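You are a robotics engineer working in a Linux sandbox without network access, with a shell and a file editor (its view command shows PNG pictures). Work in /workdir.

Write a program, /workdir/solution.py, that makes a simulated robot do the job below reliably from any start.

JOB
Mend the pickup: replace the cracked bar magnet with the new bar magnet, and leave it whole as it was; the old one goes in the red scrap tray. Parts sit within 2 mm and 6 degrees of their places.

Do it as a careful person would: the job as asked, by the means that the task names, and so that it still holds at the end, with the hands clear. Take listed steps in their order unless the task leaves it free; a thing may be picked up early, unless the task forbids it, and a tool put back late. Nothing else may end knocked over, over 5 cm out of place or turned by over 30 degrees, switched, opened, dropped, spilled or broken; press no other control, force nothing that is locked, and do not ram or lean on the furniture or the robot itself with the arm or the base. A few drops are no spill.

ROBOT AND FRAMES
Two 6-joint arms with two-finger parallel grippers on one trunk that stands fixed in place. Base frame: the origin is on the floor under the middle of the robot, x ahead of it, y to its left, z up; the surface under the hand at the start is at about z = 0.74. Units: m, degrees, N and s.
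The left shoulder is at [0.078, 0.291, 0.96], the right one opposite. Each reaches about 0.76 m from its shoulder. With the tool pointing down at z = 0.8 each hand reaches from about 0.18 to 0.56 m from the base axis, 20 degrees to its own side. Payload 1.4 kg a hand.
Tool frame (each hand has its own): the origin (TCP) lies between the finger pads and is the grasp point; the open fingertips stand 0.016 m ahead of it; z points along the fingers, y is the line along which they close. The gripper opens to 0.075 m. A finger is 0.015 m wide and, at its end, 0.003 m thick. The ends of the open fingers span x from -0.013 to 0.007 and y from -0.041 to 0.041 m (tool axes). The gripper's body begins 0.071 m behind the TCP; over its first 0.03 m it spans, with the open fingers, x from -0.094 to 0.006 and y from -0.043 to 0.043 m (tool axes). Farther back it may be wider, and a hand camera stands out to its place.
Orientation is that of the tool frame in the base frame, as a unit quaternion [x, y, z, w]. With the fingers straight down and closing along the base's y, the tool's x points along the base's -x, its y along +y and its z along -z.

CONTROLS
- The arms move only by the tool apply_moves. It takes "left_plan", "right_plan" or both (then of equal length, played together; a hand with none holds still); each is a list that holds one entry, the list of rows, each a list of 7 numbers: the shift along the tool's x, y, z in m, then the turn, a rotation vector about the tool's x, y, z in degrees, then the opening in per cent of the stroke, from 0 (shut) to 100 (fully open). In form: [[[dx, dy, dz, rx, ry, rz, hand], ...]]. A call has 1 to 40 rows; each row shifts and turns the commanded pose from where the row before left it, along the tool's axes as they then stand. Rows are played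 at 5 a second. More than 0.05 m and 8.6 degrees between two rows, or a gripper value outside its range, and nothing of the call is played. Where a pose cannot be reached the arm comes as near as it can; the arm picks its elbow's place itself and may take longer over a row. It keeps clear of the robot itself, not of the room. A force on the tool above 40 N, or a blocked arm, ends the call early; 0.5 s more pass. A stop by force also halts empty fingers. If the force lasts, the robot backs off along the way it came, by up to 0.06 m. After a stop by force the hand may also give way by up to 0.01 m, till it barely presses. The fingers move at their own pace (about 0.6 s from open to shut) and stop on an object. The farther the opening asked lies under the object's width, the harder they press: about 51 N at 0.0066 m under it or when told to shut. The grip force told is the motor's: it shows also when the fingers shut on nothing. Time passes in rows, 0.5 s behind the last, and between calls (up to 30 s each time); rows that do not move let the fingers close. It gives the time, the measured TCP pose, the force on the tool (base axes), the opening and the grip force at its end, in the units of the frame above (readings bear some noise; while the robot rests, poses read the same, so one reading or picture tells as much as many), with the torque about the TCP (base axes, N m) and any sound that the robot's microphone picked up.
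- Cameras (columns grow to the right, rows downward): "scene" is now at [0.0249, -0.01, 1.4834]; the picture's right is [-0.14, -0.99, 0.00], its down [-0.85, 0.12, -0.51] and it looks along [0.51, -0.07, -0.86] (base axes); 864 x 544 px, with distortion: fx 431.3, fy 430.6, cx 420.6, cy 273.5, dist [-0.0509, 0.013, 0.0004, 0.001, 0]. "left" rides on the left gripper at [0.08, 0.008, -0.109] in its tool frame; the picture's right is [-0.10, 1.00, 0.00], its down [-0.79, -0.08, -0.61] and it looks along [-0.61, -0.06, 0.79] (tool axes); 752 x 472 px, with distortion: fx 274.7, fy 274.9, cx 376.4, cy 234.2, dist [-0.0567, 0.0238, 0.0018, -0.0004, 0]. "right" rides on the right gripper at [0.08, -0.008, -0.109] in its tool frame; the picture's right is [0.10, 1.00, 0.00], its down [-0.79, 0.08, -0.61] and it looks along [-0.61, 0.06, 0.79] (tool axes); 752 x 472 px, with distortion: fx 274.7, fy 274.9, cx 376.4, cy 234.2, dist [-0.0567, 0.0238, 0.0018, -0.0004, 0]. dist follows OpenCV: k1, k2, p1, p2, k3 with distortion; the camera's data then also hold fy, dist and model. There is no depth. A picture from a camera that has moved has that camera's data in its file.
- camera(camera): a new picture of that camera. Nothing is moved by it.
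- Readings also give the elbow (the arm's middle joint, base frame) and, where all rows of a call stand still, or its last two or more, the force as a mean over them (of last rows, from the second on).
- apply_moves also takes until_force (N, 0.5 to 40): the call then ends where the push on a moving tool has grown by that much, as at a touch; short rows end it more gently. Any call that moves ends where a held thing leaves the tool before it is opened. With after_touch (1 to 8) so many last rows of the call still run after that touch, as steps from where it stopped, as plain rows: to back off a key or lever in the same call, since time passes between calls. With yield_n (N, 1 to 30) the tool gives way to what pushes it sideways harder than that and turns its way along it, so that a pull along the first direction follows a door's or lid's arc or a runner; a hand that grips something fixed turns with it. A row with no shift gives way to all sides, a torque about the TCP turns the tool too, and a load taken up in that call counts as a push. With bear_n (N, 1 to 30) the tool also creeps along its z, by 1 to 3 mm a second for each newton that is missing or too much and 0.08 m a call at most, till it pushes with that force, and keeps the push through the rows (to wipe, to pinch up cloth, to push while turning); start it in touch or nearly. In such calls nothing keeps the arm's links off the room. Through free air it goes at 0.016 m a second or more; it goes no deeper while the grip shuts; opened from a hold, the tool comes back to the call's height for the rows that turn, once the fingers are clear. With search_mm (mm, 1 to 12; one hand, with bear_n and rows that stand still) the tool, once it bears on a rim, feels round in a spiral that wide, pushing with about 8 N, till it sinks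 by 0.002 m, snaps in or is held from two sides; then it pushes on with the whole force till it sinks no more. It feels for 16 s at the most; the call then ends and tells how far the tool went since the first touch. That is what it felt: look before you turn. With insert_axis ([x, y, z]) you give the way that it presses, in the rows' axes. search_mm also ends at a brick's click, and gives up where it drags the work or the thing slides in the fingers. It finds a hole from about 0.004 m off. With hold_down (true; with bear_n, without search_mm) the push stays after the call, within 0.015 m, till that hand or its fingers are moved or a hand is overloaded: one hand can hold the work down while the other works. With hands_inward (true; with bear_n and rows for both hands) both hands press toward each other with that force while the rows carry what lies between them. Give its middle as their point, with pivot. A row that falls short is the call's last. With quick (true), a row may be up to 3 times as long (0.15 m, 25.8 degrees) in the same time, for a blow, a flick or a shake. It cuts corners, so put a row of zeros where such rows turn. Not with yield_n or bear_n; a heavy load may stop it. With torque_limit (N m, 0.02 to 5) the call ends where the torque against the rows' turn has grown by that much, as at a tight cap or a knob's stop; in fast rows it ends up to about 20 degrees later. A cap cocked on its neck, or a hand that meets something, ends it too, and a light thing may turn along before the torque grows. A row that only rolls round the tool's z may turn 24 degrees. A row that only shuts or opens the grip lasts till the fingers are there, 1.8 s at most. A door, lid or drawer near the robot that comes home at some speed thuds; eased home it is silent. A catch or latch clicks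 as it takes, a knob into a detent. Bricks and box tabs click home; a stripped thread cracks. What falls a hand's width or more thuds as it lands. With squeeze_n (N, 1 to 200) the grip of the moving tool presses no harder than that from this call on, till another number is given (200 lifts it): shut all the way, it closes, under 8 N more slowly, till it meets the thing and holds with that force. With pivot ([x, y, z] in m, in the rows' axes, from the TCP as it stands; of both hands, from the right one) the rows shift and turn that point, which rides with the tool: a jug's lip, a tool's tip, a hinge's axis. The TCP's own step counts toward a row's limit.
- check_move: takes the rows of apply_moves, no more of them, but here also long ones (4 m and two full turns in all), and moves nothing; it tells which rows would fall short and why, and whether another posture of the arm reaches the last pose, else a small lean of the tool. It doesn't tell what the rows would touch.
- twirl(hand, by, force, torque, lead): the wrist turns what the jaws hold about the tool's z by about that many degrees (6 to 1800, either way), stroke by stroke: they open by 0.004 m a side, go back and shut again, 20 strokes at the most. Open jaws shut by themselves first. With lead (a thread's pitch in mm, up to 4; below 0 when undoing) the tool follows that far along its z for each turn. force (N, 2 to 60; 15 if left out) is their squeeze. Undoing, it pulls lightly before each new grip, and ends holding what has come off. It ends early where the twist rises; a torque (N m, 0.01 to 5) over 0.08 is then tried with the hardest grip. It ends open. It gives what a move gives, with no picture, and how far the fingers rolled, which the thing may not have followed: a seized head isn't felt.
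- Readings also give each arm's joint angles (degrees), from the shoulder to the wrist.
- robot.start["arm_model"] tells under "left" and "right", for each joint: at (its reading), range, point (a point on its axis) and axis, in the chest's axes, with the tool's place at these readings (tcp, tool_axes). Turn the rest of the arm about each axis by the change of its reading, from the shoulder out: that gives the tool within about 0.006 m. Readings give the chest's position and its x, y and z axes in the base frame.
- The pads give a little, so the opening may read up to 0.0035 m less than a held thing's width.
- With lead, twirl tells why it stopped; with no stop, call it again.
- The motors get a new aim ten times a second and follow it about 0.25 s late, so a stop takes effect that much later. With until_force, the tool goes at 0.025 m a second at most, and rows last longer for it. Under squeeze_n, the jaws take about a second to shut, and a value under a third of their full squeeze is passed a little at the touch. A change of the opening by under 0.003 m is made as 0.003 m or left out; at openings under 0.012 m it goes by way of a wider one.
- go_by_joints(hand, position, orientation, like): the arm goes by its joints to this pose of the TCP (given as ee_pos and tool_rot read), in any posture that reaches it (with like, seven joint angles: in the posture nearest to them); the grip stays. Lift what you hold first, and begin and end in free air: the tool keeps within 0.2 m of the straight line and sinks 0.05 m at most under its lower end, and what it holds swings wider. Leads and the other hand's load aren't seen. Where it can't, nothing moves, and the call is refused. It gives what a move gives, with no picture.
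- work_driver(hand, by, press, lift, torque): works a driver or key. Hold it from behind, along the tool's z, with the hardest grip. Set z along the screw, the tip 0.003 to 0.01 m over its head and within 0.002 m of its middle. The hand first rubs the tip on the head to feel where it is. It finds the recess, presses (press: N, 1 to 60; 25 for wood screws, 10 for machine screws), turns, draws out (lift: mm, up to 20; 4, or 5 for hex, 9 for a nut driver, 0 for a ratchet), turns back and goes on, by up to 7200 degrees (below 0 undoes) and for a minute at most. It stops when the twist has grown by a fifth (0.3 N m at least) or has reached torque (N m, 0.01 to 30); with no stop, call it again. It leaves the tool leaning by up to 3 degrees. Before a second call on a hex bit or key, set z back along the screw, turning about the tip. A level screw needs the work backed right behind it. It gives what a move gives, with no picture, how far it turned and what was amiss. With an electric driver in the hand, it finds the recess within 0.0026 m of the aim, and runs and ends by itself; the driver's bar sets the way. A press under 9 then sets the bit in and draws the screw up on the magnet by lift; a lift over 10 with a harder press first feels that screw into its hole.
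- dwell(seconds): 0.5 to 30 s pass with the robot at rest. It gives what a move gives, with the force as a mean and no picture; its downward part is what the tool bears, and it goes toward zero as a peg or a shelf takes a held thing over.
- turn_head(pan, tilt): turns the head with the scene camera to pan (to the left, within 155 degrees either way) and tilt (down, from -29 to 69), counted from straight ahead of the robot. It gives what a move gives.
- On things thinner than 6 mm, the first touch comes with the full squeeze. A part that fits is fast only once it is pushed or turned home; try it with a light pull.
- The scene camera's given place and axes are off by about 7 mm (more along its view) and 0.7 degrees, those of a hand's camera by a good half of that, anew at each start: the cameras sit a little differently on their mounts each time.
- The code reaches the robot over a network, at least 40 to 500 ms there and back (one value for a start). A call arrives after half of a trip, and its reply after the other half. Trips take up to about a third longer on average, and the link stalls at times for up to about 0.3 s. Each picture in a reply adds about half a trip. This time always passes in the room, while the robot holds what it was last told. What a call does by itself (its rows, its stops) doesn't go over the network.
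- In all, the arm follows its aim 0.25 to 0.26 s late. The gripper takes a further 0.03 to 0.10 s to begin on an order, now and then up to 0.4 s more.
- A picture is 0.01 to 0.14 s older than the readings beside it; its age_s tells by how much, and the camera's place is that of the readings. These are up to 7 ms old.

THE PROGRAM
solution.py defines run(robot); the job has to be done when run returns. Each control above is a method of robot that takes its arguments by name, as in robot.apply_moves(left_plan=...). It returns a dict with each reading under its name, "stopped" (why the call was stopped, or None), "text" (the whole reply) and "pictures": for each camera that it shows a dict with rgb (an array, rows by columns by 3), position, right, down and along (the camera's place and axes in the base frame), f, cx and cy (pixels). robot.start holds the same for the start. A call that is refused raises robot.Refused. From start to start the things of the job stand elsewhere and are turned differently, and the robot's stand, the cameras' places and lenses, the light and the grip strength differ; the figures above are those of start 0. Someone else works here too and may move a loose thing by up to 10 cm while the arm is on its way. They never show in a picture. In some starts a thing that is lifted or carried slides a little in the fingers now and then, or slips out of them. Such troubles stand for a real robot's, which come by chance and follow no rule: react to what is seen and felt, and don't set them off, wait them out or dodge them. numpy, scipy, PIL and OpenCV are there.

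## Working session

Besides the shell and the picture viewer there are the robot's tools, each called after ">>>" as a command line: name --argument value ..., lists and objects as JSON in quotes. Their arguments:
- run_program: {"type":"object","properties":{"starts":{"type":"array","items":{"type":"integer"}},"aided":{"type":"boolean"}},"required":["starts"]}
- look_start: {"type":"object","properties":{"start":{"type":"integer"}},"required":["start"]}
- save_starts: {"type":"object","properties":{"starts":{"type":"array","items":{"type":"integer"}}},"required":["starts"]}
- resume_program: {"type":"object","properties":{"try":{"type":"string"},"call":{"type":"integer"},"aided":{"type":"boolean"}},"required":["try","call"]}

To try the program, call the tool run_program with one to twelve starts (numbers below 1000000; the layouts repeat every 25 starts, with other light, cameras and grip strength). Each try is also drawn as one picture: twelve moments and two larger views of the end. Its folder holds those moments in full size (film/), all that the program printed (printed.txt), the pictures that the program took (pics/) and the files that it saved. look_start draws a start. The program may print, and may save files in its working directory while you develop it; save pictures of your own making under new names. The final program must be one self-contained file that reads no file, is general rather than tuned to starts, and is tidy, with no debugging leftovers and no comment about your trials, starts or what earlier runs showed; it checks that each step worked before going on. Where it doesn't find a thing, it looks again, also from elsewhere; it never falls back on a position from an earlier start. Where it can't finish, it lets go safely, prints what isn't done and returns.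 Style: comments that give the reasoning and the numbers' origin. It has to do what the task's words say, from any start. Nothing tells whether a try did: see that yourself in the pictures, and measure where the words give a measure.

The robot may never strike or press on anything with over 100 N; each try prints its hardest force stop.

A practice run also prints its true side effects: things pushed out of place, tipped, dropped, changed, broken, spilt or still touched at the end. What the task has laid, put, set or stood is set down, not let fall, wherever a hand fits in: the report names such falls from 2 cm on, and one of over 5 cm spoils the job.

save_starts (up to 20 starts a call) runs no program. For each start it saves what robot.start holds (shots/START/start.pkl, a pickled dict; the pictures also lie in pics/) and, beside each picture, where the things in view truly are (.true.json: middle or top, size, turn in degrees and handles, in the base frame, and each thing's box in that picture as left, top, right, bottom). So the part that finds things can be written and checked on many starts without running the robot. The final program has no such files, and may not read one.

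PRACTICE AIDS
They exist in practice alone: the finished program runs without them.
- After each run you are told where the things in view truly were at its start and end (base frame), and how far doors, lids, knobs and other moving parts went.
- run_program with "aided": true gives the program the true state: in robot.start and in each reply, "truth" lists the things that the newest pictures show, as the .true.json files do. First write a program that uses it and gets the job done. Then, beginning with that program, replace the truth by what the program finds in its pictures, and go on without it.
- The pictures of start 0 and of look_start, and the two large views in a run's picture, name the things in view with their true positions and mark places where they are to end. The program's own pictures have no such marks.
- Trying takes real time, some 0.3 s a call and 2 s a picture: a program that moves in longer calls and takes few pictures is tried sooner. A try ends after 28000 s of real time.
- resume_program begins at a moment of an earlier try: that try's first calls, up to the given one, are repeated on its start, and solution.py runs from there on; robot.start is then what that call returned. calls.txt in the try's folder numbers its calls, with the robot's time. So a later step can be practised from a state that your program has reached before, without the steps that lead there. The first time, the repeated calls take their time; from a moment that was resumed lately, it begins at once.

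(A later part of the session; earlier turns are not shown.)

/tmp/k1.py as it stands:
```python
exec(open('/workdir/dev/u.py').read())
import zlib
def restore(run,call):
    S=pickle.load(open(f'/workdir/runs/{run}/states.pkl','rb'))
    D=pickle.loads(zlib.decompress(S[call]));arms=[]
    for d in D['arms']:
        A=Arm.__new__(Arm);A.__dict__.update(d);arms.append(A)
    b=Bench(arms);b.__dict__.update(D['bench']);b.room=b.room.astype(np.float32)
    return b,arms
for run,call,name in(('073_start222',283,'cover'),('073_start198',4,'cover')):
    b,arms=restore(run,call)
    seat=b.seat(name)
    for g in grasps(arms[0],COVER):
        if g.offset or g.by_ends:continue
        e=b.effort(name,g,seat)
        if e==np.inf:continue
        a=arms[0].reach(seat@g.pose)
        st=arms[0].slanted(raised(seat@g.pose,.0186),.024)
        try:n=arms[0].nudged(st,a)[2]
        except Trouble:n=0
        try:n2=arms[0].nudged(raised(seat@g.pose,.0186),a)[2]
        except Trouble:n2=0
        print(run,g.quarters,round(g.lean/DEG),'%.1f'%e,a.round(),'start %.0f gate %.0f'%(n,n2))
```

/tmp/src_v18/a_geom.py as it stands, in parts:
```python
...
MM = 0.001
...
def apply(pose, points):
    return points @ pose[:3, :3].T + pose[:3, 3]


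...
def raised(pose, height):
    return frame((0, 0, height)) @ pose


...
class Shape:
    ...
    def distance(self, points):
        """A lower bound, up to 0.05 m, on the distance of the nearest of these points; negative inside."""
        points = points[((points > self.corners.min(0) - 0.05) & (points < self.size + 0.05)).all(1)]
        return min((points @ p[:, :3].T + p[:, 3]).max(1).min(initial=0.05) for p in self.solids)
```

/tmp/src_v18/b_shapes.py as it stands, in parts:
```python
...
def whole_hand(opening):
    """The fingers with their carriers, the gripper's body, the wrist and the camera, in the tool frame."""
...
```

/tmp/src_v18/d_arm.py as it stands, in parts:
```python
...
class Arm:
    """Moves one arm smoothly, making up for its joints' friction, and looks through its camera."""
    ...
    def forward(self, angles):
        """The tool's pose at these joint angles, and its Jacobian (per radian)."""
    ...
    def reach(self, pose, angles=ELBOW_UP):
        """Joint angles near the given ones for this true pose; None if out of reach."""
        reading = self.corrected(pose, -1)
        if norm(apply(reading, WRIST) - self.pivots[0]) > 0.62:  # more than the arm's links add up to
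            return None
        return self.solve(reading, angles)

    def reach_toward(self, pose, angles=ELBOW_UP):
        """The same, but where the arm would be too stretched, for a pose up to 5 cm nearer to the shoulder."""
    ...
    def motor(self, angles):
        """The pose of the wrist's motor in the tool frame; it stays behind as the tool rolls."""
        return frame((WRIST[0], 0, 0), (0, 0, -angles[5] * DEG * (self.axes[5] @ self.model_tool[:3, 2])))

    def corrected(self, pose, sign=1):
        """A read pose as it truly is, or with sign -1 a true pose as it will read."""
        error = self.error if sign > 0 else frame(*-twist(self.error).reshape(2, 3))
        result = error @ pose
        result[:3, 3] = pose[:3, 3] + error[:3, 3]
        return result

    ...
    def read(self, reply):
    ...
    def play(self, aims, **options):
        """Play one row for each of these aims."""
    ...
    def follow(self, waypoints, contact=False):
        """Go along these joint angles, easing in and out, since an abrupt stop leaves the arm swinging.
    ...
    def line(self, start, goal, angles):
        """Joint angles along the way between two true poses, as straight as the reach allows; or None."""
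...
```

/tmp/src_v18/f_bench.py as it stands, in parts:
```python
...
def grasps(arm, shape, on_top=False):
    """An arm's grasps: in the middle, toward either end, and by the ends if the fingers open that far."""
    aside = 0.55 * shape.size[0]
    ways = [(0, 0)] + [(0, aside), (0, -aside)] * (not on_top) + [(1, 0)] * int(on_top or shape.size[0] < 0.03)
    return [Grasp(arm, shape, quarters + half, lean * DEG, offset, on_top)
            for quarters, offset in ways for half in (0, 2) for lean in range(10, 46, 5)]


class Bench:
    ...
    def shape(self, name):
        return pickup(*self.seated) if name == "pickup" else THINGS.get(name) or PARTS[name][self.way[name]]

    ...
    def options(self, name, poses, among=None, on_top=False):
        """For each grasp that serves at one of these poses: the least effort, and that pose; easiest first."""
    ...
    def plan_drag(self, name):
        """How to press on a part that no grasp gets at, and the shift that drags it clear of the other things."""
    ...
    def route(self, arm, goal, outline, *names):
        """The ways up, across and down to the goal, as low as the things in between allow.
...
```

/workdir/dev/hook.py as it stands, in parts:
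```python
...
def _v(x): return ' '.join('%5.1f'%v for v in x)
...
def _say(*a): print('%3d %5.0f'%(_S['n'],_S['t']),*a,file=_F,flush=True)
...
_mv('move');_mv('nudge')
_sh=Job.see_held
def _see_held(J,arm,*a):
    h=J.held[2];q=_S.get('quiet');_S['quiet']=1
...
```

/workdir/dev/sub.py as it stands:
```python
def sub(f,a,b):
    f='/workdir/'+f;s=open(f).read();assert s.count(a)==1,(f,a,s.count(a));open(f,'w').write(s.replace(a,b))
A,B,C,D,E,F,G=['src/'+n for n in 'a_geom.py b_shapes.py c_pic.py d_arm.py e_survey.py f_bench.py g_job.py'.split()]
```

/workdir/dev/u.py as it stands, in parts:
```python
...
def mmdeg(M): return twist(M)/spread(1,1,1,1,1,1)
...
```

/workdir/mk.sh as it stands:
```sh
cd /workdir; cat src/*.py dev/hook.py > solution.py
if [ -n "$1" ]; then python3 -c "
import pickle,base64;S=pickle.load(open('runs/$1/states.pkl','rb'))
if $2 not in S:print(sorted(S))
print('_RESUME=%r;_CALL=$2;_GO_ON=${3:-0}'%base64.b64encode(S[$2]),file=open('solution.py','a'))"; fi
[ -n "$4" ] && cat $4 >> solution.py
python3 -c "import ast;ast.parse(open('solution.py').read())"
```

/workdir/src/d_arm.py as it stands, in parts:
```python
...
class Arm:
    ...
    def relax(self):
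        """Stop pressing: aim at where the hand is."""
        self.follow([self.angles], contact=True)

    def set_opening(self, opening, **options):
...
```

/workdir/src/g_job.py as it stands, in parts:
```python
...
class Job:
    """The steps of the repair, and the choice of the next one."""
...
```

>>> resume_program --try "runs/084_start102" --call 229 --aided true

```text
start 102: the program ran to its end; ended at 420 s after 1 calls; force stops 0; side effects: soap bobbin is still touched; picture: runs/086_start102/film.png
truly, at the start (base frame, m): new bar magnet middle [0.452, 0.205, 0.743], turned -75.0 degrees; wound bobbin middle [0.545, 0.13, 0.782], turned -90.0 degrees; pickup cover middle [0.545, 0.13, 0.779], turned -90.0 degrees; red scrap tray top [0.555, -0.16, 0.744], turned -90.0 degrees; magnet rest middle [0.475, -0.04, 0.744], turned -90.0 degrees; red scrap tray middle [0.555, -0.16, 0.752], turned -90.0 degrees; pickup leaflet middle [0.72, 0.269, 0.873], turned -83.0 degrees
truly, at the end (base frame, m): new bar magnet middle [0.545, 0.131, 0.773], turned -89.0 degrees; wound bobbin middle [0.546, 0.13, 0.785], turned -90.0 degrees; pickup cover middle [0.416, 0.304, 0.751], turned -90.0 degrees; cracked bar magnet middle [0.556, -0.16, 0.747], turned 1.0 degrees; red scrap tray top [0.556, -0.16, 0.744], turned -90.0 degrees; magnet rest middle [0.475, -0.04, 0.744], turned -90.0 degrees; pickup leaflet middle [0.72, 0.269, 0.873], turned -83.0 degrees; red scrap tray middle [0.556, -0.16, 0.752], turned -90.0 degrees
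t: 420.3
left_ee_pos: [0.5495, 0.1196, 0.7983]
left_tool_rot: [0.734, 0.672, -0.051, 0.081]
left_wrist_force: [1.2, 0.8, -0.2]
left_mean force: [0.35, -0.28, 0.08]
left_moment: [0.02, 0.01, 0.02]
left_opening: 0.0285
left_finger_force: 16.8
left_joint angles: [21.8, 64.7, 0.0, 45.8, 63.5, 80.7, -72.7]
left_elbow: [0.3003, 0.204, 1.073]
right_ee_pos: [0.224, -0.3565, 1.0107]
right_tool_rot: [-0.003, 0.992, 0.001, 0.124]
right_wrist_force: [-0.2, -0.3, -0.5]
right_mean force: [0.3, -0.03, -0.1]
right_moment: [-0.04, -0.03, 0.01]
right_opening: 0.0214
right_finger_force: 0.0
right_joint angles: [-19.1, -24.3, 0.0, 115.6, 75.2, 85.2, -18.8]
right_elbow: [-0.0237, -0.271, 1.201]
left joints allow a turn about the tool's z of: [40.0, -30.0]
chest position: [-0.0, 0.0, 0.9598]
chest axes: [[1.0, 0.0, 0.0], [0.0, 1.0, 0.0], [0.0, 0.0, 1.0]]
head pan, tilt: [3.0, 55.9]
[('wound bobbin', [0.546, 0.13, 0.785], 1)]
```

>>> resume_program --try "runs/084_start102" --call 232 --aided true

```text
start 102: the program ran to its end; ended at 424 s after 1 calls; force stops 0; side effects: none; picture: runs/087_start102/film.png
truly, at the start (base frame, m): new bar magnet middle [0.452, 0.205, 0.743], turned -75.0 degrees; wound bobbin middle [0.545, 0.13, 0.782], turned -90.0 degrees; pickup cover middle [0.545, 0.13, 0.779], turned -90.0 degrees; red scrap tray top [0.555, -0.16, 0.744], turned -90.0 degrees; magnet rest middle [0.475, -0.04, 0.744], turned -90.0 degrees; red scrap tray middle [0.555, -0.16, 0.752], turned -90.0 degrees; pickup leaflet middle [0.72, 0.269, 0.873], turned -83.0 degrees
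truly, at the end (base frame, m): new bar magnet middle [0.545, 0.131, 0.773], turned -89.0 degrees; wound bobbin middle [0.603, 0.124, 0.746], turned -91.0 degrees; pickup cover middle [0.416, 0.304, 0.751], turned -90.0 degrees; cracked bar magnet middle [0.556, -0.16, 0.747], turned 1.0 degrees; red scrap tray top [0.556, -0.16, 0.744], turned -90.0 degrees; magnet rest middle [0.475, -0.04, 0.744], turned -90.0 degrees; pickup leaflet middle [0.72, 0.269, 0.873], turned -83.0 degrees; red scrap tray middle [0.556, -0.16, 0.752], turned -90.0 degrees
t: 423.5
left_ee_pos: [0.5516, 0.1194, 0.8007]
left_tool_rot: [0.734, 0.672, -0.05, 0.085]
left_wrist_force: [2.9, 0.1, 0.0]
left_mean force: [2.38, -1.08, 0.08]
left_moment: [0.02, -0.01, 0.02]
left_opening: 0.0435
left_finger_force: 0.2
left_joint angles: [21.8, 64.7, 0.0, 45.4, 63.6, 80.7, -72.7]
left_elbow: [0.3003, 0.204, 1.073]
right_ee_pos: [0.224, -0.3565, 1.0107]
right_tool_rot: [-0.003, 0.992, 0.001, 0.124]
right_wrist_force: [-0.2, -0.3, -0.6]
right_mean force: [0.3, -0.01, -0.08]
right_moment: [-0.04, -0.03, 0.01]
right_opening: 0.0214
right_finger_force: 0.0
right_joint angles: [-19.1, -24.3, 0.0, 115.6, 75.2, 85.2, -18.8]
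right_elbow: [-0.0237, -0.271, 1.201]
left joints allow a turn about the tool's z of: [40.0, -30.0]
chest position: [-0.0, 0.0, 0.9598]
chest axes: [[1.0, 0.0, 0.0], [0.0, 1.0, 0.0], [0.0, 0.0, 1.0]]
head pan, tilt: [3.0, 55.9]
[('wound bobbin', [0.603, 0.124, 0.746], 0)]
```

>>> resume_program --try "runs/084_start102" --call 233 --aided true

```text
start 102: the program ran to its end; ended at 426 s after 1 calls; force stops 0; side effects: none; picture: runs/088_start102/film.png
truly, at the start (base frame, m): new bar magnet middle [0.452, 0.205, 0.743], turned -75.0 degrees; wound bobbin middle [0.545, 0.13, 0.782], turned -90.0 degrees; pickup cover middle [0.545, 0.13, 0.779], turned -90.0 degrees; red scrap tray top [0.555, -0.16, 0.744], turned -90.0 degrees; magnet rest middle [0.475, -0.04, 0.744], turned -90.0 degrees; red scrap tray middle [0.555, -0.16, 0.752], turned -90.0 degrees; pickup leaflet middle [0.72, 0.269, 0.873], turned -83.0 degrees
truly, at the end (base frame, m): new bar magnet middle [0.545, 0.131, 0.773], turned -89.0 degrees; wound bobbin middle [0.603, 0.124, 0.746], turned -91.0 degrees; pickup cover middle [0.416, 0.304, 0.751], turned -90.0 degrees; cracked bar magnet middle [0.556, -0.16, 0.747], turned 1.0 degrees; red scrap tray top [0.556, -0.16, 0.744], turned -90.0 degrees; pickup leaflet middle [0.72, 0.269, 0.873], turned -83.0 degrees; magnet rest middle [0.475, -0.04, 0.744], turned -90.0 degrees; red scrap tray middle [0.556, -0.16, 0.752], turned -90.0 degrees
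t: 425.7
left_ee_pos: [0.5589, 0.1168, 0.8537]
left_tool_rot: [0.734, 0.67, -0.04, 0.106]
left_wrist_force: [-0.8, 1.5, -0.6]
left_mean force: [-1.29, 0.26, -0.41]
left_moment: [-0.01, -0.05, 0.02]
left_opening: 0.0435
left_finger_force: 0.2
left_joint angles: [21.7, 62.3, 0.0, 38.2, 70.5, 80.6, -72.7]
left_elbow: [0.2963, 0.206, 1.083]
right_ee_pos: [0.224, -0.3565, 1.0107]
right_tool_rot: [-0.003, 0.992, 0.001, 0.124]
right_wrist_force: [-0.3, -0.3, -0.6]
right_mean force: [0.28, -0.03, -0.11]
right_moment: [-0.04, -0.03, 0.01]
right_opening: 0.0214
right_finger_force: 0.0
right_joint angles: [-19.1, -24.3, 0.0, 115.6, 75.2, 85.2, -18.8]
right_elbow: [-0.0237, -0.271, 1.201]
left joints allow a turn about the tool's z of: [40.0, -20.0]
chest position: [-0.0, 0.0, 0.9598]
chest axes: [[1.0, 0.0, 0.0], [0.0, 1.0, 0.0], [0.0, 0.0, 1.0]]
head pan, tilt: [3.0, 55.9]
[('wound bobbin', [0.603, 0.124, 0.746], 0)]
```

```bash
cd /workdir && cat > solution.py <<'E'
import numpy as np
def run(robot):
    def show(tag):
        r=robot.camera(camera='left')
        T=r['truth'];T=T['things'] if isinstance(T,dict) else T
        print(tag,[(t['name'],t.get('centre'),t.get('tilt')) for t in T if 'bobbin' in t['name'] or 'new' in t['name']])
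    s=robot.start
    print(s['left_ee_pos'],s['left_wrist_force'],s['left_opening'])
    show('start')
    r=robot.apply_moves(left_plan=[[[0,0,0,0,0,0,57.5]]])
    print(r['text'][:420])
    show('open')
E
```

```text
(no output)
```

>>> resume_program --try "runs/084_start102" --call 231 --aided true

```text
start 102: the program ran to its end; ended at 424 s after 3 calls; force stops 0; side effects: none; picture: runs/089_start102/film.png
truly, at the start (base frame, m): new bar magnet middle [0.452, 0.205, 0.743], turned -75.0 degrees; wound bobbin middle [0.545, 0.13, 0.782], turned -90.0 degrees; pickup cover middle [0.545, 0.13, 0.779], turned -90.0 degrees; red scrap tray top [0.555, -0.16, 0.744], turned -90.0 degrees; magnet rest middle [0.475, -0.04, 0.744], turned -90.0 degrees; red scrap tray middle [0.555, -0.16, 0.752], turned -90.0 degrees; pickup leaflet middle [0.72, 0.269, 0.873], turned -83.0 degrees
truly, at the end (base frame, m): new bar magnet middle [0.545, 0.131, 0.773], turned -89.0 degrees; wound bobbin middle [0.605, 0.126, 0.746], turned -89.0 degrees; pickup cover middle [0.416, 0.304, 0.751], turned -90.0 degrees; cracked bar magnet middle [0.556, -0.16, 0.747], turned 1.0 degrees; red scrap tray top [0.556, -0.16, 0.744], turned -90.0 degrees; magnet rest middle [0.475, -0.04, 0.744], turned -90.0 degrees; pickup leaflet middle [0.72, 0.269, 0.873], turned -83.0 degrees; red scrap tray middle [0.556, -0.16, 0.752], turned -90.0 degrees
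[0.5534, 0.1183, 0.8068] [-1.1, 1.7, -0.5] 0.0285
start [('wound bobbin', [0.55, 0.128, 0.793], 0)]
t: 423.6
left_ee_pos: [0.5518, 0.1193, 0.8004]
left_tool_rot: [0.734, 0.672, -0.05, 0.085]
left_wrist_force: [1.3, -1.1, 0.3]
left_mean force: [2.74, -0.79, -0.12]
left_moment: [-0.02, -0.02, 0.04]
left_opening: 0.0435
left_finger_force: 0.1
left_joint angles: [21.8, 64.7, 0.0, 45.4, 63.6, 80.7, -72.7]
left_elbow: [0.3, 0.204, 1.073]
right_ee_pos: [0.224, -0.3565, 1.0107]
right_tool_rot: [-0.003, 0.992, 0.001, 0.124]
open [('new bar magnet', [0.545, 0.131, 0.773], 0), ('wound bobbin', [0.605, 0.126, 0.746], 0)]
```

```bash
cd /workdir && cat > /tmp/t_relax.py <<'E'
import numpy as np
from scipy.spatial.transform import Rotation
def run(robot):
    s=robot.start
    R=Rotation.from_quat(s['left_tool_rot'])
    z0=None
    def sample(tag,n=10):
        nonlocal z0
        o=[]
        for _ in range(n):
            r=robot.camera(camera='left');z=r['pictures']['left']['position'][2]
            z0=z if z0 is None else z0
            T=r['truth'];T=T['things'] if isinstance(T,dict) else T
            b=[t['centre'][2] for t in T if 'bobbin' in t['name'] and 'centre' in t]
            o.append('%.1f(%.0f)'%(1000*(z-z0),1000*b[0]-782 if b else -99))
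        print(tag,' '.join(o))
    sample('rest',NREST)
    d=R.inv().apply(np.array([1.4,-.4,8.3])/1000)
    e=np.diff((1-np.cos(np.linspace(0,np.pi,N+1)))/2)
    r=robot.apply_moves(left_plan=[[[*(d*k).tolist(),0,0,0,0] for k in e]+[[0]*7]*PAD])
    print(r['left_ee_pos'],r['left_wrist_force'])
    sample('relaxed',14)
E
(cat /tmp/t_relax.py; echo 'NREST=16;N=1;PAD=0') > solution.py
```

```text
(no output)
```

>>> resume_program --try "runs/084_start102" --call 229 --aided true

```text
start 102: the program ran to its end; ended at 424 s after 31 calls; force stops 0; side effects: soap bobbin is still touched; picture: runs/090_start102/film.png
truly, at the start (base frame, m): new bar magnet middle [0.452, 0.205, 0.743], turned -75.0 degrees; wound bobbin middle [0.545, 0.13, 0.782], turned -90.0 degrees; pickup cover middle [0.545, 0.13, 0.779], turned -90.0 degrees; red scrap tray top [0.555, -0.16, 0.744], turned -90.0 degrees; magnet rest middle [0.475, -0.04, 0.744], turned -90.0 degrees; red scrap tray middle [0.555, -0.16, 0.752], turned -90.0 degrees; pickup leaflet middle [0.72, 0.269, 0.873], turned -83.0 degrees
truly, at the end (base frame, m): new bar magnet middle [0.545, 0.131, 0.773], turned -89.0 degrees; wound bobbin middle [0.549, 0.128, 0.792], turned -90.0 degrees; pickup cover middle [0.416, 0.304, 0.751], turned -90.0 degrees; cracked bar magnet middle [0.556, -0.16, 0.747], turned 1.0 degrees; red scrap tray top [0.556, -0.16, 0.744], turned -90.0 degrees; magnet rest middle [0.475, -0.04, 0.744], turned -90.0 degrees; pickup leaflet middle [0.72, 0.269, 0.873], turned -83.0 degrees; red scrap tray middle [0.556, -0.16, 0.752], turned -90.0 degrees
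rest 0.0(3) 0.0(3) 0.0(3) -0.1(3) -0.1(3) -0.1(3) -0.1(3) -0.1(3) -0.1(3) -0.1(3) -0.1(3) -0.1(3) -0.1(3) -0.1(3) -0.1(3) -0.1(3)
[0.5539, 0.1187, 0.8069] [3.0, -1.7, 0.1]
relaxed 8.1(10) 7.9(10) 7.5(10) 6.7(10) 6.7(10) 6.7(10) 6.7(10) 6.7(10) 6.7(10) 6.7(10) 6.7(10) 6.7(10) 6.7(10) 6.7(10)
```

```bash
cd /workdir && cat > /tmp/e3.py <<'E'
exec(open('/workdir/dev/sub.py').read())
sub(D,'''        """Stop pressing: aim at where the hand is."""
        self.follow([self.angles], contact=True)
''','''        """Take the pressure off in steps of 3 mm, but only as far as the hand stays down with what it holds."""
        height, free = self.reading[2, 3], self.angles + self.lag
        sunk = (self.forward(free)[0] - self.forward(self.aim)[0])[2, 3]
        aims = np.linspace(self.aim, free, 2 + int(max(0, sunk) / (3 * MM)))
        for before, aim in zip(aims, aims[1:]):
            self.play([aim] * 3)
            if self.reading[2, 3] > height + 1.5 * MM:
                return self.play([before] * 3)
''')
E
python3 /tmp/e3.py; awk 'length>120' src/*.py
python3 - <<'E'
s=open('/workdir/dev/hook.py').read()
s=s.replace("_sh=Job.see_held\n","""_rx=Arm.relax
def _relax(A):
    z=A.reading[2,3];sunk=(A.forward(A.angles+A.lag)[0]-A.forward(A.aim)[0])[2,3];o=[];F=A.push
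    def pl(*a,**k):Arm.play(A,*a,**k);o.append(1000*(A.reading[2,3]-z))
    A.play=pl
    try:_rx(A)
    finally:del A.play
    import sys
    _say('    RELAX',sys._getframe(1).f_code.co_name,'sunk %.1f F %.1f -> %.1f rise'%(1000*sunk,F,A.push),_v(o),'elbow %.0f'%A.angles[2])
Arm.relax=_relax
_sh=Job.see_held
""",1)
open('/workdir/dev/hook.py','w').write(s)
E
sh mk.sh
```

```text
(no output)
```

>>> run_program --starts '[102,337,338,339,340,341,342,343,344,345,346,347]'

```text
start 102: the program ran to its end; ended at 478 s after 286 calls; force stops 0; side effects: none; picture: runs/091_start102/film.png
truly, at the start (base frame, m): new bar magnet middle [0.452, 0.205, 0.743], turned -75.0 degrees; wound bobbin middle [0.545, 0.13, 0.782], turned -90.0 degrees; pickup cover middle [0.545, 0.13, 0.779], turned -90.0 degrees; red scrap tray top [0.555, -0.16, 0.744], turned -90.0 degrees; magnet rest middle [0.475, -0.04, 0.744], turned -90.0 degrees; red scrap tray middle [0.555, -0.16, 0.752], turned -90.0 degrees; pickup leaflet middle [0.72, 0.269, 0.873], turned -83.0 degrees
truly, at the end (base frame, m): wound bobbin middle [0.544, 0.13, 0.782], turned -90.0 degrees; pickup cover middle [0.545, 0.13, 0.779], turned -90.0 degrees; cracked bar magnet middle [0.558, -0.157, 0.747], turned 1.0 degrees; red scrap tray top [0.555, -0.16, 0.744], turned -90.0 degrees
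Done: the new magnet is in the pickup, and the cracked one is in the scrap tray.

start 337: the program ran to its end; ended at 713 s after 356 calls; force stops 0; side effects: none; picture: runs/091_start337/film.png
truly, at the start (base frame, m): new bar magnet middle [0.384, -0.119, 0.743], turned -163.0 degrees; wound bobbin middle [0.495, 0.13, 0.782], turned -90.0 degrees; pickup cover middle [0.495, 0.13, 0.779], turned -90.0 degrees; red scrap tray top [0.505, -0.16, 0.744], turned -90.0 degrees; magnet rest middle [0.425, -0.04, 0.744], turned -90.0 degrees; red scrap tray middle [0.505, -0.16, 0.752], turned -90.0 degrees
truly, at the end (base frame, m): wound bobbin middle [0.495, 0.129, 0.782], turned -90.0 degrees; pickup cover middle [0.495, 0.13, 0.779], turned -90.0 degrees; cracked bar magnet middle [0.51, -0.158, 0.747], turned 1.0 degrees; red scrap tray top [0.506, -0.16, 0.744], turned -90.0 degrees; red scrap tray middle [0.506, -0.16, 0.752], turned -90.0 degrees; magnet rest middle [0.425, -0.04, 0.744], turned -90.0 degrees
Done: the new magnet is in the pickup, and the cracked one is in the scrap tray.

start 338: the program ran to its end; ended at 535 s after 281 calls; force stops 0; side effects: none; picture: runs/091_start338/film.png
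truly, at the start (base frame, m): new bar magnet middle [0.458, 0.241, 0.743], turned -157.0 degrees; wound bobbin middle [0.545, 0.18, 0.782], turned -90.0 degrees; pickup cover middle [0.545, 0.18, 0.779], turned -90.0 degrees; red scrap tray top [0.555, -0.11, 0.744], turned -90.0 degrees; magnet rest middle [0.475, 0.01, 0.744], turned -90.0 degrees; red scrap tray middle [0.555, -0.11, 0.752], turned -90.0 degrees; pickup leaflet middle [0.716, 0.339, 0.873], turned -87.0 degrees
truly, at the end (base frame, m): wound bobbin middle [0.546, 0.18, 0.782], turned -90.0 degrees; pickup cover middle [0.545, 0.18, 0.779], turned -90.0 degrees; cracked bar magnet middle [0.551, -0.11, 0.747], turned -180.0 degrees; red scrap tray top [0.555, -0.11, 0.744], turned -90.0 degrees
132 the left hand does not see the 
Done: the new magnet is in the pickup, and the cracked one is in the scrap tray.

start 339: the program ran to its end; ended at 528 s after 269 calls; force stops 0; side effects: none; picture: runs/091_start339/film.png
truly, at the start (base frame, m): new bar magnet middle [0.417, 0.087, 0.743], turned -116.0 degrees; wound bobbin middle [0.545, 0.23, 0.782], turned -90.0 degrees; pickup cover middle [0.545, 0.23, 0.779], turned -90.0 degrees; red scrap tray top [0.555, -0.06, 0.744], turned -90.0 degrees; magnet rest middle [0.475, 0.06, 0.744], turned -90.0 degrees; red scrap tray middle [0.555, -0.06, 0.752], turned -90.0 degrees; pickup leaflet middle [0.702, 0.362, 0.873], turned -86.0 degrees
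truly, at the end (base frame, m): wound bobbin middle [0.545, 0.23, 0.782], turned -90.0 degrees; pickup cover middle [0.545, 0.23, 0.779], turned -91.0 degrees; cracked bar magnet middle [0.557, -0.057, 0.747], turned 0.0 degrees; red scrap tray top [0.555, -0.06, 0.744], turned -90.0 degrees
Done: the new magnet is in the pickup, and the cracked one is in the scrap tray.

start 340: the program ran to its end; ended at 598 s after 339 calls; force stops 1, the hardest at 40 N; side effects: none; picture: runs/091_start340/film.png
truly, at the start (base frame, m): new bar magnet middle [0.464, 0.058, 0.743], turned -39.0 degrees; wound bobbin middle [0.545, 0.13, 0.782], turned -90.0 degrees; pickup cover middle [0.545, 0.13, 0.779], turned -90.0 degrees; red scrap tray top [0.555, -0.16, 0.744], turned -90.0 degrees; magnet rest middle [0.475, -0.04, 0.744], turned -90.0 degrees; red scrap tray middle [0.555, -0.16, 0.752], turned -90.0 degrees
truly, at the end (base frame, m): wound bobbin middle [0.545, 0.13, 0.782], turned -90.0 degrees; pickup cover middle [0.545, 0.13, 0.779], turned -90.0 degrees; cracked bar magnet middle [0.563, -0.158, 0.747], turned 0.0 degrees; red scrap tray top [0.555, -0.16, 0.744], turned -90.0 degrees; red scrap tray middle [0.555, -0.16, 0.752], turned -90.0 degrees
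276 the left arm stopped: stopped   force on the tool p
Done: the new magnet is in the pickup, and the cracked one is in the scrap tray.

start 341: the program ran to its end; ended at 383 s after 244 calls; force stops 0; side effects: none; picture: runs/091_start341/film.png
truly, at the start (base frame, m): new bar magnet middle [0.346, 0.155, 0.743], turned -98.0 degrees; wound bobbin middle [0.495, 0.18, 0.782], turned -90.0 degrees; pickup cover middle [0.495, 0.18, 0.779], turned -90.0 degrees; red scrap tray top [0.505, -0.11, 0.744], turned -90.0 degrees; magnet rest middle [0.425, 0.01, 0.744], turned -90.0 degrees; red scrap tray middle [0.505, -0.11, 0.752], turned -90.0 degrees; pickup leaflet middle [0.649, 0.246, 0.873], turned -92.0 degrees
truly, at the end (base frame, m): wound bobbin middle [0.495, 0.18, 0.782], turned -90.0 degrees; pickup cover middle [0.495, 0.18, 0.779], turned -90.0 degrees; cracked bar magnet middle [0.51, -0.112, 0.747], turned -45.0 degrees; red scrap tray top [0.505, -0.111, 0.744], turned -90.0 degrees; red scrap tray middle [0.505, -0.111, 0.752], turned -90.0 degrees
Done: the new magnet is in the pickup, and the cracked one is in the scrap tray.

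start 342: the program ran to its end; ended at 498 s after 282 calls; force stops 0; side effects: none; picture: runs/091_start342/film.png
truly, at the start (base frame, m): new bar magnet middle [0.569, 0.017, 0.743], turned 85.0 degrees; wound bobbin middle [0.495, 0.18, 0.782], turned -90.0 degrees; pickup cover middle [0.495, 0.18, 0.779], turned -90.0 degrees; red scrap tray top [0.505, -0.11, 0.744], turned -90.0 degrees; magnet rest middle [0.425, 0.01, 0.744], turned -90.0 degrees; pickup leaflet middle [0.673, 0.283, 0.873], turned -90.0 degrees; red scrap tray middle [0.505, -0.11, 0.752], turned -90.0 degrees
truly, at the end (base frame, m): wound bobbin middle [0.494, 0.18, 0.782], turned -90.0 degrees; pickup cover middle [0.495, 0.18, 0.779], turned -90.0 degrees; cracked bar magnet middle [0.508, -0.106, 0.747], turned 1.0 degrees; red scrap tray top [0.505, -0.11, 0.744], turned -90.0 degrees; red scrap tray middle [0.505, -0.11, 0.752], turned -90.0 degrees
Done: the new magnet is in the pickup, and the cracked one is in the scrap tray.

start 343: the program ran to its end; ended at 843 s after 252 calls; force stops 0; side effects: none; picture: runs/091_start343/film.png
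truly, at the start (base frame, m): new bar magnet middle [0.503, 0.016, 0.743], turned -116.0 degrees; wound bobbin middle [0.495, 0.13, 0.782], turned -90.0 degrees; pickup cover middle [0.495, 0.13, 0.779], turned -90.0 degrees; red scrap tray top [0.505, -0.16, 0.744], turned -90.0 degrees; magnet rest middle [0.425, -0.04, 0.744], turned -90.0 degrees; red scrap tray middle [0.505, -0.16, 0.752], turned -90.0 degrees
truly, at the end (base frame, m): new bar magnet middle [0.576, -0.051, 0.743], turned -116.0 degrees; wound bobbin middle [0.39, 0.199, 0.746], turned -90.0 degrees; pickup cover middle [0.391, 0.314, 0.751], turned -90.0 degrees; cracked bar magnet middle [0.505, -0.157, 0.747], turned 0.0 degrees; red scrap tray top [0.506, -0.156, 0.744], turned -90.0 degrees; red scrap tray middle [0.506, -0.156, 0.752], turned -90.0 degrees
134 the right hand does not see th 
143 there is no clear way for the  
152 there is no clear way for the  
161 there is no clear way for the  
170 there is no clear way for the  
179 there is no clear way for the  
188 there is no clear way for the  
197 there is no clear way for the  
211 there is no clear way for the  
220 there is no clear way for the  
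229 there is no clear way for the  
243 there is no clear way for the  
252 there is no clear way for the  
Not finished: the new magnet is not in the pickup; the pickup is not put together again; there is no clear way for the right hand

start 344: the program ran to its end; ended at 442 s after 250 calls; force stops 0; side effects: none; picture: runs/091_start344/film.png
truly, at the start (base frame, m): new bar magnet middle [0.37, -0.021, 0.743], turned -43.0 degrees; wound bobbin middle [0.495, 0.03, 0.782], turned -90.0 degrees; pickup cover middle [0.495, 0.03, 0.779], turned -90.0 degrees; red scrap tray top [0.463, -0.232, 0.744], turned -4.0 degrees; magnet rest middle [0.425, -0.14, 0.744], turned -90.0 degrees; red scrap tray middle [0.463, -0.232, 0.752], turned -4.0 degrees; pickup leaflet middle [0.641, 0.129, 0.873], turned -89.0 degrees
truly, at the end (base frame, m): wound bobbin middle [0.495, 0.031, 0.782], turned -90.0 degrees; pickup cover middle [0.495, 0.03, 0.779], turned -89.0 degrees; cracked bar magnet middle [0.465, -0.231, 0.747], turned 177.0 degrees; red scrap tray top [0.463, -0.233, 0.744], turned -4.0 degrees; red scrap tray middle [0.463, -0.233, 0.752], turned -4.0 degrees; magnet rest middle [0.425, -0.14, 0.744], turned -90.0 degrees
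Done: the new magnet is in the pickup, and the cracked one is in the scrap tray.

start 345: the program ran to its end; ended at 498 s after 257 calls; force stops 0; side effects: none; picture: runs/091_start345/film.png
truly, at the start (base frame, m): new bar magnet middle [0.377, 0.033, 0.743], turned 156.0 degrees; wound bobbin middle [0.495, 0.08, 0.782], turned -90.0 degrees; pickup cover middle [0.495, 0.08, 0.779], turned -90.0 degrees; red scrap tray top [0.505, -0.21, 0.744], turned -90.0 degrees; magnet rest middle [0.425, -0.09, 0.744], turned -90.0 degrees; pickup leaflet middle [0.651, 0.171, 0.873], turned -93.0 degrees; red scrap tray middle [0.505, -0.21, 0.752], turned -90.0 degrees
truly, at the end (base frame, m): wound bobbin middle [0.495, 0.08, 0.782], turned -90.0 degrees; pickup cover middle [0.495, 0.08, 0.779], turned -90.0 degrees; cracked bar magnet middle [0.506, -0.209, 0.747], turned -179.0 degrees; red scrap tray top [0.506, -0.21, 0.744], turned -90.0 degrees; red scrap tray middle [0.506, -0.21, 0.752], turned -90.0 degrees; magnet rest middle [0.425, -0.09, 0.744], turned -90.0 degrees
Done: the new magnet is in the pickup, and the cracked one is in the scrap tray.

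start 346: the program ran to its end; ended at 500 s after 296 calls; force stops 0; side effects: none; picture: runs/091_start346/film.png
truly, at the start (base frame, m): new bar magnet middle [0.467, 0.058, 0.743], turned -72.0 degrees; wound bobbin middle [0.545, 0.08, 0.782], turned -90.0 degrees; pickup cover middle [0.545, 0.08, 0.779], turned -90.0 degrees; red scrap tray top [0.498, -0.187, 0.744], turned 0.0 degrees; magnet rest middle [0.475, -0.09, 0.744], turned -90.0 degrees; red scrap tray middle [0.498, -0.187, 0.752], turned 0.0 degrees; pickup leaflet middle [0.728, 0.193, 0.873], turned -91.0 degrees
truly, at the end (base frame, m): wound bobbin middle [0.545, 0.08, 0.782], turned -91.0 degrees; pickup cover middle [0.545, 0.08, 0.779], turned -90.0 degrees; cracked bar magnet middle [0.499, -0.187, 0.747], turned 0.0 degrees; red scrap tray top [0.498, -0.187, 0.744], turned 0.0 degrees; red scrap tray middle [0.498, -0.187, 0.752], turned 0.0 degrees; magnet rest middle [0.475, -0.09, 0.744], turned -90.0 degrees
135 the left hand does not see the 
Done: the new magnet is in the pickup, and the cracked one is in the scrap tray.

start 347: the program ran to its end; ended at 623 s after 344 calls; force stops 0; side effects: none; picture: runs/091_start347/film.png
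truly, at the start (base frame, m): new bar magnet middle [0.555, -0.051, 0.743], turned -109.0 degrees; wound bobbin middle [0.545, 0.08, 0.782], turned -90.0 degrees; pickup cover middle [0.545, 0.08, 0.779], turned -90.0 degrees; red scrap tray top [0.486, -0.184, 0.744], turned -10.0 degrees; magnet rest middle [0.475, -0.09, 0.744], turned -90.0 degrees; red scrap tray middle [0.486, -0.184, 0.752], turned -10.0 degrees
truly, at the end (base frame, m): wound bobbin middle [0.545, 0.08, 0.782], turned -90.0 degrees; pickup cover middle [0.545, 0.08, 0.779], turned -89.0 degrees; cracked bar magnet middle [0.486, -0.184, 0.747], turned -10.0 degrees; red scrap tray top [0.486, -0.184, 0.744], turned -10.0 degrees; red scrap tray middle [0.486, -0.184, 0.752], turned -10.0 degrees; magnet rest middle [0.475, -0.09, 0.744], turned -90.0 degrees
Done: the new magnet is in the pickup, and the cracked one is in the scrap tray.
```

```bash
cd /workdir && echo "relax: steps where it rose >1.5"; grep -a -h RELAX runs/091_*/log.txt | python3 -c "
import sys
n=0;L=[]
for l in sys.stdin:
    w=l.split();r=[float(x) for x in l.split('rise')[1].split('elbow')[0].split()];n+=1
    if max(r)>1.5:print(l.rstrip())
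print(n)"; echo; awk '$1>=125 && $1<=152' runs/091_start343/log.txt | cut -c1-260; echo; awk '$1>=250 && $1<=292' runs/091_start340/log.txt | cut -c1-220
```

```text
relax: steps where it rose >1.5
 49    94     RELAX pick sunk 3.0 F 1.5 -> -0.9 rise  -0.3   3.6   3.4 elbow 46
 94   170     RELAX let_go sunk 8.5 F 3.2 -> 0.0 rise   0.1  -0.2   1.6   1.2 elbow 58
167   299     RELAX let_go sunk 4.9 F 3.5 -> -0.8 rise   0.0   1.9   1.8 elbow 49
166

125   275     RELAX let_go sunk 4.9 F 5.5 -> 2.3 rise   0.1   0.3 elbow 103
126   276   grip 21.3 -> 21.5
127   278     move    0.0   0.5  25.6 |   0.0   0.0  -0.0  left  -0.5  -0.9   0.2 |  -0.2   0.4  -0.2  F  -0.3  -1.7  -1.1
128   278       see magnet  0.88  -1.8   3.0   1.4  -0.0   0.0   0.3
128   278 TRANSFER new magnet -> pickup
128   278 PICK new magnet right lean 20 ends False off 0 way 0 at 498.6  16.5 740.0  -0.0  -0.0 -116.0
129   287   grip 21.3 -> 21.5
129   287   travel right err  -4.9   1.9   0.1   2.7   0.4  -1.1
134   302       see magnet  0.00   0.0  -0.0   0.0  -0.0  -0.0   0.0
134   302       see magnet  0.00 -49.2 -25.8  28.2   0.0   0.0   6.1
134   302 TROUBLE the right hand does not see the new magnet where it was
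135   305   grip 25.5 -> 25.7
137   310     move    0.1  -0.1  33.6 |   0.0   0.0  -0.0  left  -2.5  -0.7  -0.7 |  -0.4   0.5  -0.1  F  -0.3   0.1  -0.5
137   310   travel right err  -4.9   1.9   0.1   2.7   0.4  -1.1
142   324 ODD 
142   324 SURVEY body 0 0 0; pickup 492 129 -90; leaflet 619 249 -90; tray 500 -154 -90; rest 421 -39 -90; new magnet 570 -50 -116; bobbin 388 198 -91; cover 390 312 -91; sill 486 132 -91
142   324 TRANSFER new magnet -> pickup
142   324 PICK new magnet right lean 45 ends True off 0 way 0 at 570.4 -50.0 740.0  -0.0  -0.0 -115.9
143   336   grip 64.3 -> 64.7
143   336   travel right err  -4.9   1.9   0.1   2.7   0.4  -1.1
143   336 TROUBLE there is no clear way for the right hand
145   338 ODD 
145   338 SURVEY body 0 0 0; pickup 492 129 -90; leaflet 620 249 -90; tray 500 -154 -90; rest 421 -39 -90; new magnet 570 -50 -116; bobbin 388 198 -91; cover 390 312 -91; sill 486 132 -91
145   338 INSPECT new magnet 570.4 -50.0 740.0  -0.0  -0.0 -115.8
145   338   travel left err  -4.3   8.4  -5.7   1.5   2.8   3.0
148   359   grip 75.0 -> 74.2
149   359       see tray    0.67  -4.4   2.6   2.7  -0.1   0.7   1.2
149   359   in seat new magnet -0.15
149   359 MADE OUT new magnet merit 1.03 way 0 570.9 -49.4 740.0  -0.0  -0.0 -116.6 
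149   359 TRANSFER new magnet -> pickup
149   359 PICK new magnet right lean 45 ends True off 0 way 0 at 570.9 -49.4 740.0  -0.0  -0.0 -116.6
150   367   grip 64.3 -> 64.7
150   367   travel left err  -5.2   4.8  -9.3   0.8   2.7   1.8
152   379   travel right err  -4.9   1.9   0.1   2.7   0.4  -1.1
152   379 TROUBLE there is no clear way for the right hand

250   418   steer 2.1 0.4 h24 y-0.1 | -1.7 0.4 h5 y-0.2 | -0.6 0.6 h3 y0.2 | 0.1 0.2 h24 y0.3 | -0.3 -0.4 h7 y-0.1  m0.81 tilt   0.7   0.6 elbow 40
251   420     nudge  -4.4   2.1 -11.5 |  -0.7  -0.6   0.1  left  -2.0  -1.7  -1.6 |  -0.9  -1.3   0.1  F  -0.3   0.3  -0.6
252   422     nudge   0.1  -2.5  -6.1 |  -0.9  -1.3   0.1  left  -5.3   2.5 -10.3 |  -0.4   0.3   0.1  F   4.3  -0.5   1.6
253   422       see P2      0.82  -0.0   0.0  -0.1  -0.1   0.0   0.0
253   422   LANDED   2.3   5.3  19.5   0.4   0.4  -0.1 
255   426     move    0.0   0.0  27.1 |  -0.0   0.0  -0.0  left  -4.7   2.3 -13.4 |   0.6   1.8   0.2  F  -2.3   0.7  -1.2
257   426       see P2      0.76  -0.4   0.9   0.9   0.2   0.1  -0.1
261   434     nudge  -2.3   0.6  -7.3 |  -0.0   0.2  -0.0  left  -0.7  -0.4   1.9 |  -0.3  -0.3   0.1  F   1.7  -0.7  -0.4
263   436     nudge  -1.6   0.1   0.0 |  -0.3  -0.3   0.3  left  -1.7   0.1  -4.3 |  -0.3  -0.2   0.1  F  -0.5  -0.1  -1.1
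264   436   steer -0.9 0.2 h13 y0.0 | 1.5 0.5 h4 y-0.3 | -0.3 0.6 h9 y-0.0  m0.82 tilt   0.2   0.2 elbow 40
265   438     nudge  -5.8   1.6 -14.0 |  -0.2  -0.2   0.0  left   0.5   2.6   4.8 |  -0.5  -1.3  -0.1  F   1.8  -0.3  -0.9
266   440     nudge   2.6   1.8   0.3 |  -0.5  -1.3  -0.1  left   1.9  -1.0   4.6 |  -0.5  -1.3  -0.2  F  -1.0   0.0  -0.2
267   442     nudge   1.9  -1.0   0.1 |  -0.5  -1.3  -0.2  left   2.0  -1.1   2.9 |  -0.5  -1.3  -0.2  F  -1.0  -0.1  -0.4
268   444     nudge   2.0  -1.1  -1.6 |  -0.5  -1.3  -0.2  left   0.4  -0.5  -1.2 |  -0.3  -0.8  -0.3  F   0.5  -0.1  -0.2
269   446     nudge   0.4  -0.5  -5.7 |  -0.3  -0.8  -0.3  left  -0.3  -0.2  -5.0 |  -0.3  -0.6  -0.3  F   2.8  -1.5   4.2
270   446       see P2      0.82   0.6  -0.5  -0.5  -0.1  -0.3   0.0
270   446   LANDED  -0.1   0.5   1.1  -0.4   0.5   0.2 
275   469     heard: snap
276   470     STOP stopped in row 2 (left hand): the force on the tool passed its limit at 40 N (the readings are from after the stop); the commanded pose is now the measured one [0.5466, 0.1278, 0.7936] [0.2464, -0.3451
276   470 TROUBLE the left arm stopped: stopped in row 2 (left hand): the force on the tool passed its limit at 40 N (the readings are from after the stop); the commanded pose is now the measured one
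277   472 LAY 430.0 320.0 740.0   0.0   0.0 -89.2
277   472   travel left err -17.7  -6.0  -1.8   4.5   1.7   1.9
279   479     heard: pop
281   482       SLID   0.6  -0.1   0.0   0.3  -1.6  -0.1 0.74 
283   486     nudge  -2.8   3.4  -7.0 |   0.9  -1.8   0.3  left  -0.3  -1.4  -0.2 |   0.8  -1.6  -0.7  F   0.6  -0.5   0.5
284   488     nudge   2.0  -1.3  -4.7 |   0.8  -1.6  -0.7  left  -0.7   1.0  -0.6 |   0.7  -0.9  -0.1  F   1.2   0.4   2.2
285   490     nudge  -0.7   1.0  -5.1 |   0.7  -0.9  -0.1  left  -0.8  -1.5  -3.3 |   0.7  -0.5  -0.4  F   0.2   0.4   4.2
287   492     RELAX let_go sunk 3.3 F 4.2 -> 2.6 rise   0.2   0.2 elbow 102
288   493   grip 50.0 -> 49.7
289   496     move    0.7   0.0  42.0 |   0.0  -0.0   0.0  left  -0.1  -2.1   0.7 |  -0.1   0.4  -0.2  F  -0.5   0.4  -1.5
290   496       see cover   0.82  -1.9   1.1  -0.8   0.8   1.8  -0.2
291   497   grip 53.7 -> 53.7
292   500     move    0.8   0.0  32.4 |   0.0  -0.0  -0.0  left   1.0   0.3  -0.0 |   0.1   0.1   0.1  F   1.7  -0.1  -1.6
292   500   travel left err -16.8  -3.9  -1.1   2.7   2.5   1.9
```

```bash
cd /workdir && grep -a -h "snap" runs/091_*/log.txt | wc -l; for d in runs/091_*; do grep -a -B1 "heard: snap" $d/log.txt | awk '{printf "%s ",$1}'; echo -n "| "; done; echo
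cat > /tmp/k9.py <<'E'
exec(open('/tmp/k1.py').read().split("for run,call")[0])
b,arms=restore('091_start343',142)
p=b.place[NEW];print(mmdeg(p),'sill',mmdeg(b.place['sill']))
for top in False,True:
  o=b.options(NEW,[p],on_top=top)
  for g,(e,_) in o.items():
    goal=raised(p@g.pose,g.shape.size[2]-g.tips-.002+.047)
    try:r=len(b.route(g.arm,goal,whole_hand(round(g.opening,3)).points[::4]))
    except Trouble as t:r=str(t)
    print(top,g.arm.hand,g.quarters,round(g.lean/DEG),g.offset,'%.1f'%e,r,g.arm.reach(p@g.pose).round())
# why are the others out?
for a in arms:
  for g in grasps(a,MAGNET):
    if g.offset or round(g.lean/DEG) not in (10,25,45):continue
    tool=p@g.pose;q=a.reach(tool)
    if q is None:continue
    ol=apply(p,g.outline);motor=apply(tool@a.motor(q),MOTOR.points[::4])
    gs={n:b.shape(n).distance(apply(inv(P),ol[g.outline[:,2]>.004])) for n,P in b.place.items() if n!=NEW}
    gm={n:b.shape(n).distance(apply(inv(P),np.r_[motor,motor+(0,0,.05)])) for n,P in b.place.items() if n!=NEW}
    print(a.hand,g.quarters,round(g.lean/DEG),q.round(),'hand',min(gs,key=gs.get),'%.0f'%(1000*min(gs.values())),'motor',min(gm,key=gm.get),'%.0f'%(1000*min(gm.values())))
try:
    pr,sh=b.plan_drag(NEW);print('drag',pr.arm.hand,pr.quarters,pr.lean/DEG,mmdeg(sh))
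except Trouble as t:print(t)
E
python3 /tmp/k9.py; ls runs/091_start343/pics | grep scene.png
```

```text
12
274 276 | 343 346 | 267 271 | 256 261 | 270 275 -- 326 329 | 233 236 | 270 274 | | 237 240 | 247 249 | 286 288 | 334 336 | 
[570.43 -50.01 740.00  -0.00  -0.00 -115.86] sill [485.91 132.22 741.35   1.27  -1.89 -90.69]
False right 1 45 0 15.8 there is no clear way for the right hand [ 34.00  64.00  64.00  25.00 130.00  48.00]
True right 1 40 0 15.0 2 [ 33.00  66.00  58.00  33.00 125.00  50.00]
True right 1 45 0 15.9 2 [ 34.00  64.00  64.00  25.00 130.00  48.00]
left 1 45 [ 36.00  62.00  72.00  -2.00  95.00   5.00] hand rest 6 motor sill -4
right 2 25 [ 24.00  74.00  37.00  50.00  76.00 -39.00] hand sill -9 motor sill -12
right 2 45 [ 20.00  59.00  75.00  12.00  62.00 -37.00] hand tray 5 motor sill -12
right 1 45 [ 34.00  64.00  64.00  25.00 130.00  48.00] hand rest 6 motor sill 11
drag right 1 40.0 [-31.58  32.06   0.00   0.00   0.00   0.00]
000_scene.png
005_scene.png
174_scene.png
177_scene.png
188_scene.png
198_scene.png
208_scene.png
218_scene.png
228_scene.png
238_scene.png
253_scene.png
263_scene.png
273_scene.png
288_scene.png
```

```bash
cd /workdir && cat >> /tmp/k9.py <<'E'
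print('---')
g=list(b.options(NEW,[p]))[0];arm=g.arm
goal=raised(p@g.pose,g.shape.size[2]-g.tips-.002+.047);outline=whole_hand(round(g.opening,3)).points[::4]
last=arm.reach_toward(goal);print('from',arm.angles.round(),'to',last.round())
for height in .035,.065,.095:
    start,end=(raised(pose,max(0,TABLE+height-apply(pose,outline)[:,2].min())) for pose in (arm.pose,goal))
    up,rise=arm.line(arm.pose,start,arm.angles) or [arm.angles],arm.line(goal,end,last)
    straight=np.linspace(up[-1],rise[-1],12)
    bow=np.sin(np.linspace(0,np.pi,len(straight)))[:,None]*(0,-5,8,-3,0,0)
    for across in straight,straight+bow:
        o=[]
        for q in across:
            sw=apply(arm.corrected(arm.forward(q)[0]),np.r_[outline,apply(arm.motor(q),MOTOR.points[::4])])
            gs={n:b.shape(n).distance(apply(inv(P),sw)) for n,P in b.place.items() if n not in b.seated}
            o.append('%s %.0f'%(min(gs,key=gs.get)[:4],1000*min(gs.values())))
        print(height,o)
E
python3 /tmp/k9.py | sed -n '/---/,$p'; python3 - <<'E'
import cv2
im=cv2.imread('/workdir/runs/091_start343/pics/177_scene.png');cv2.imwrite('/workdir/pics/m1.png',cv2.resize(im[40:400,200:700],None,fx=2,fy=2))
E
```

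```text
---
from [-12.00 -19.00 113.00  74.00  90.00 -14.00] to [ 34.00  59.00  62.00  32.00 130.00  48.00]
0.035 ['body 50', 'body 50', 'body 50', 'body 50', 'body 50', 'body 50', 'sill 49', 'sill 22', 'sill 2', 'sill -7', 'sill -6', 'sill 11']
0.035 ['body 50', 'body 50', 'body 50', 'body 50', 'body 50', 'body 50', 'body 50', 'sill 38', 'sill 17', 'sill -2', 'sill -4', 'sill 11']
0.065 ['body 50', 'body 50', 'body 50', 'body 50', 'body 50', 'body 50', 'body 50', 'sill 24', 'sill 3', 'sill -6', 'sill -10', 'sill 10']
0.065 ['body 50', 'body 50', 'body 50', 'body 50', 'body 50', 'body 50', 'body 50', 'sill 43', 'sill 18', 'sill -1', 'sill -9', 'sill 10']
0.095 ['body 50', 'body 50', 'body 50', 'body 50', 'body 50', 'body 50', 'body 50', 'sill 32', 'sill 14', 'sill -6', 'sill -7', 'sill -7']
0.095 ['body 50', 'body 50', 'body 50', 'body 50', 'body 50', 'body 50', 'body 50', 'sill 46', 'sill 20', 'sill 0', 'sill -8', 'sill -7']
```

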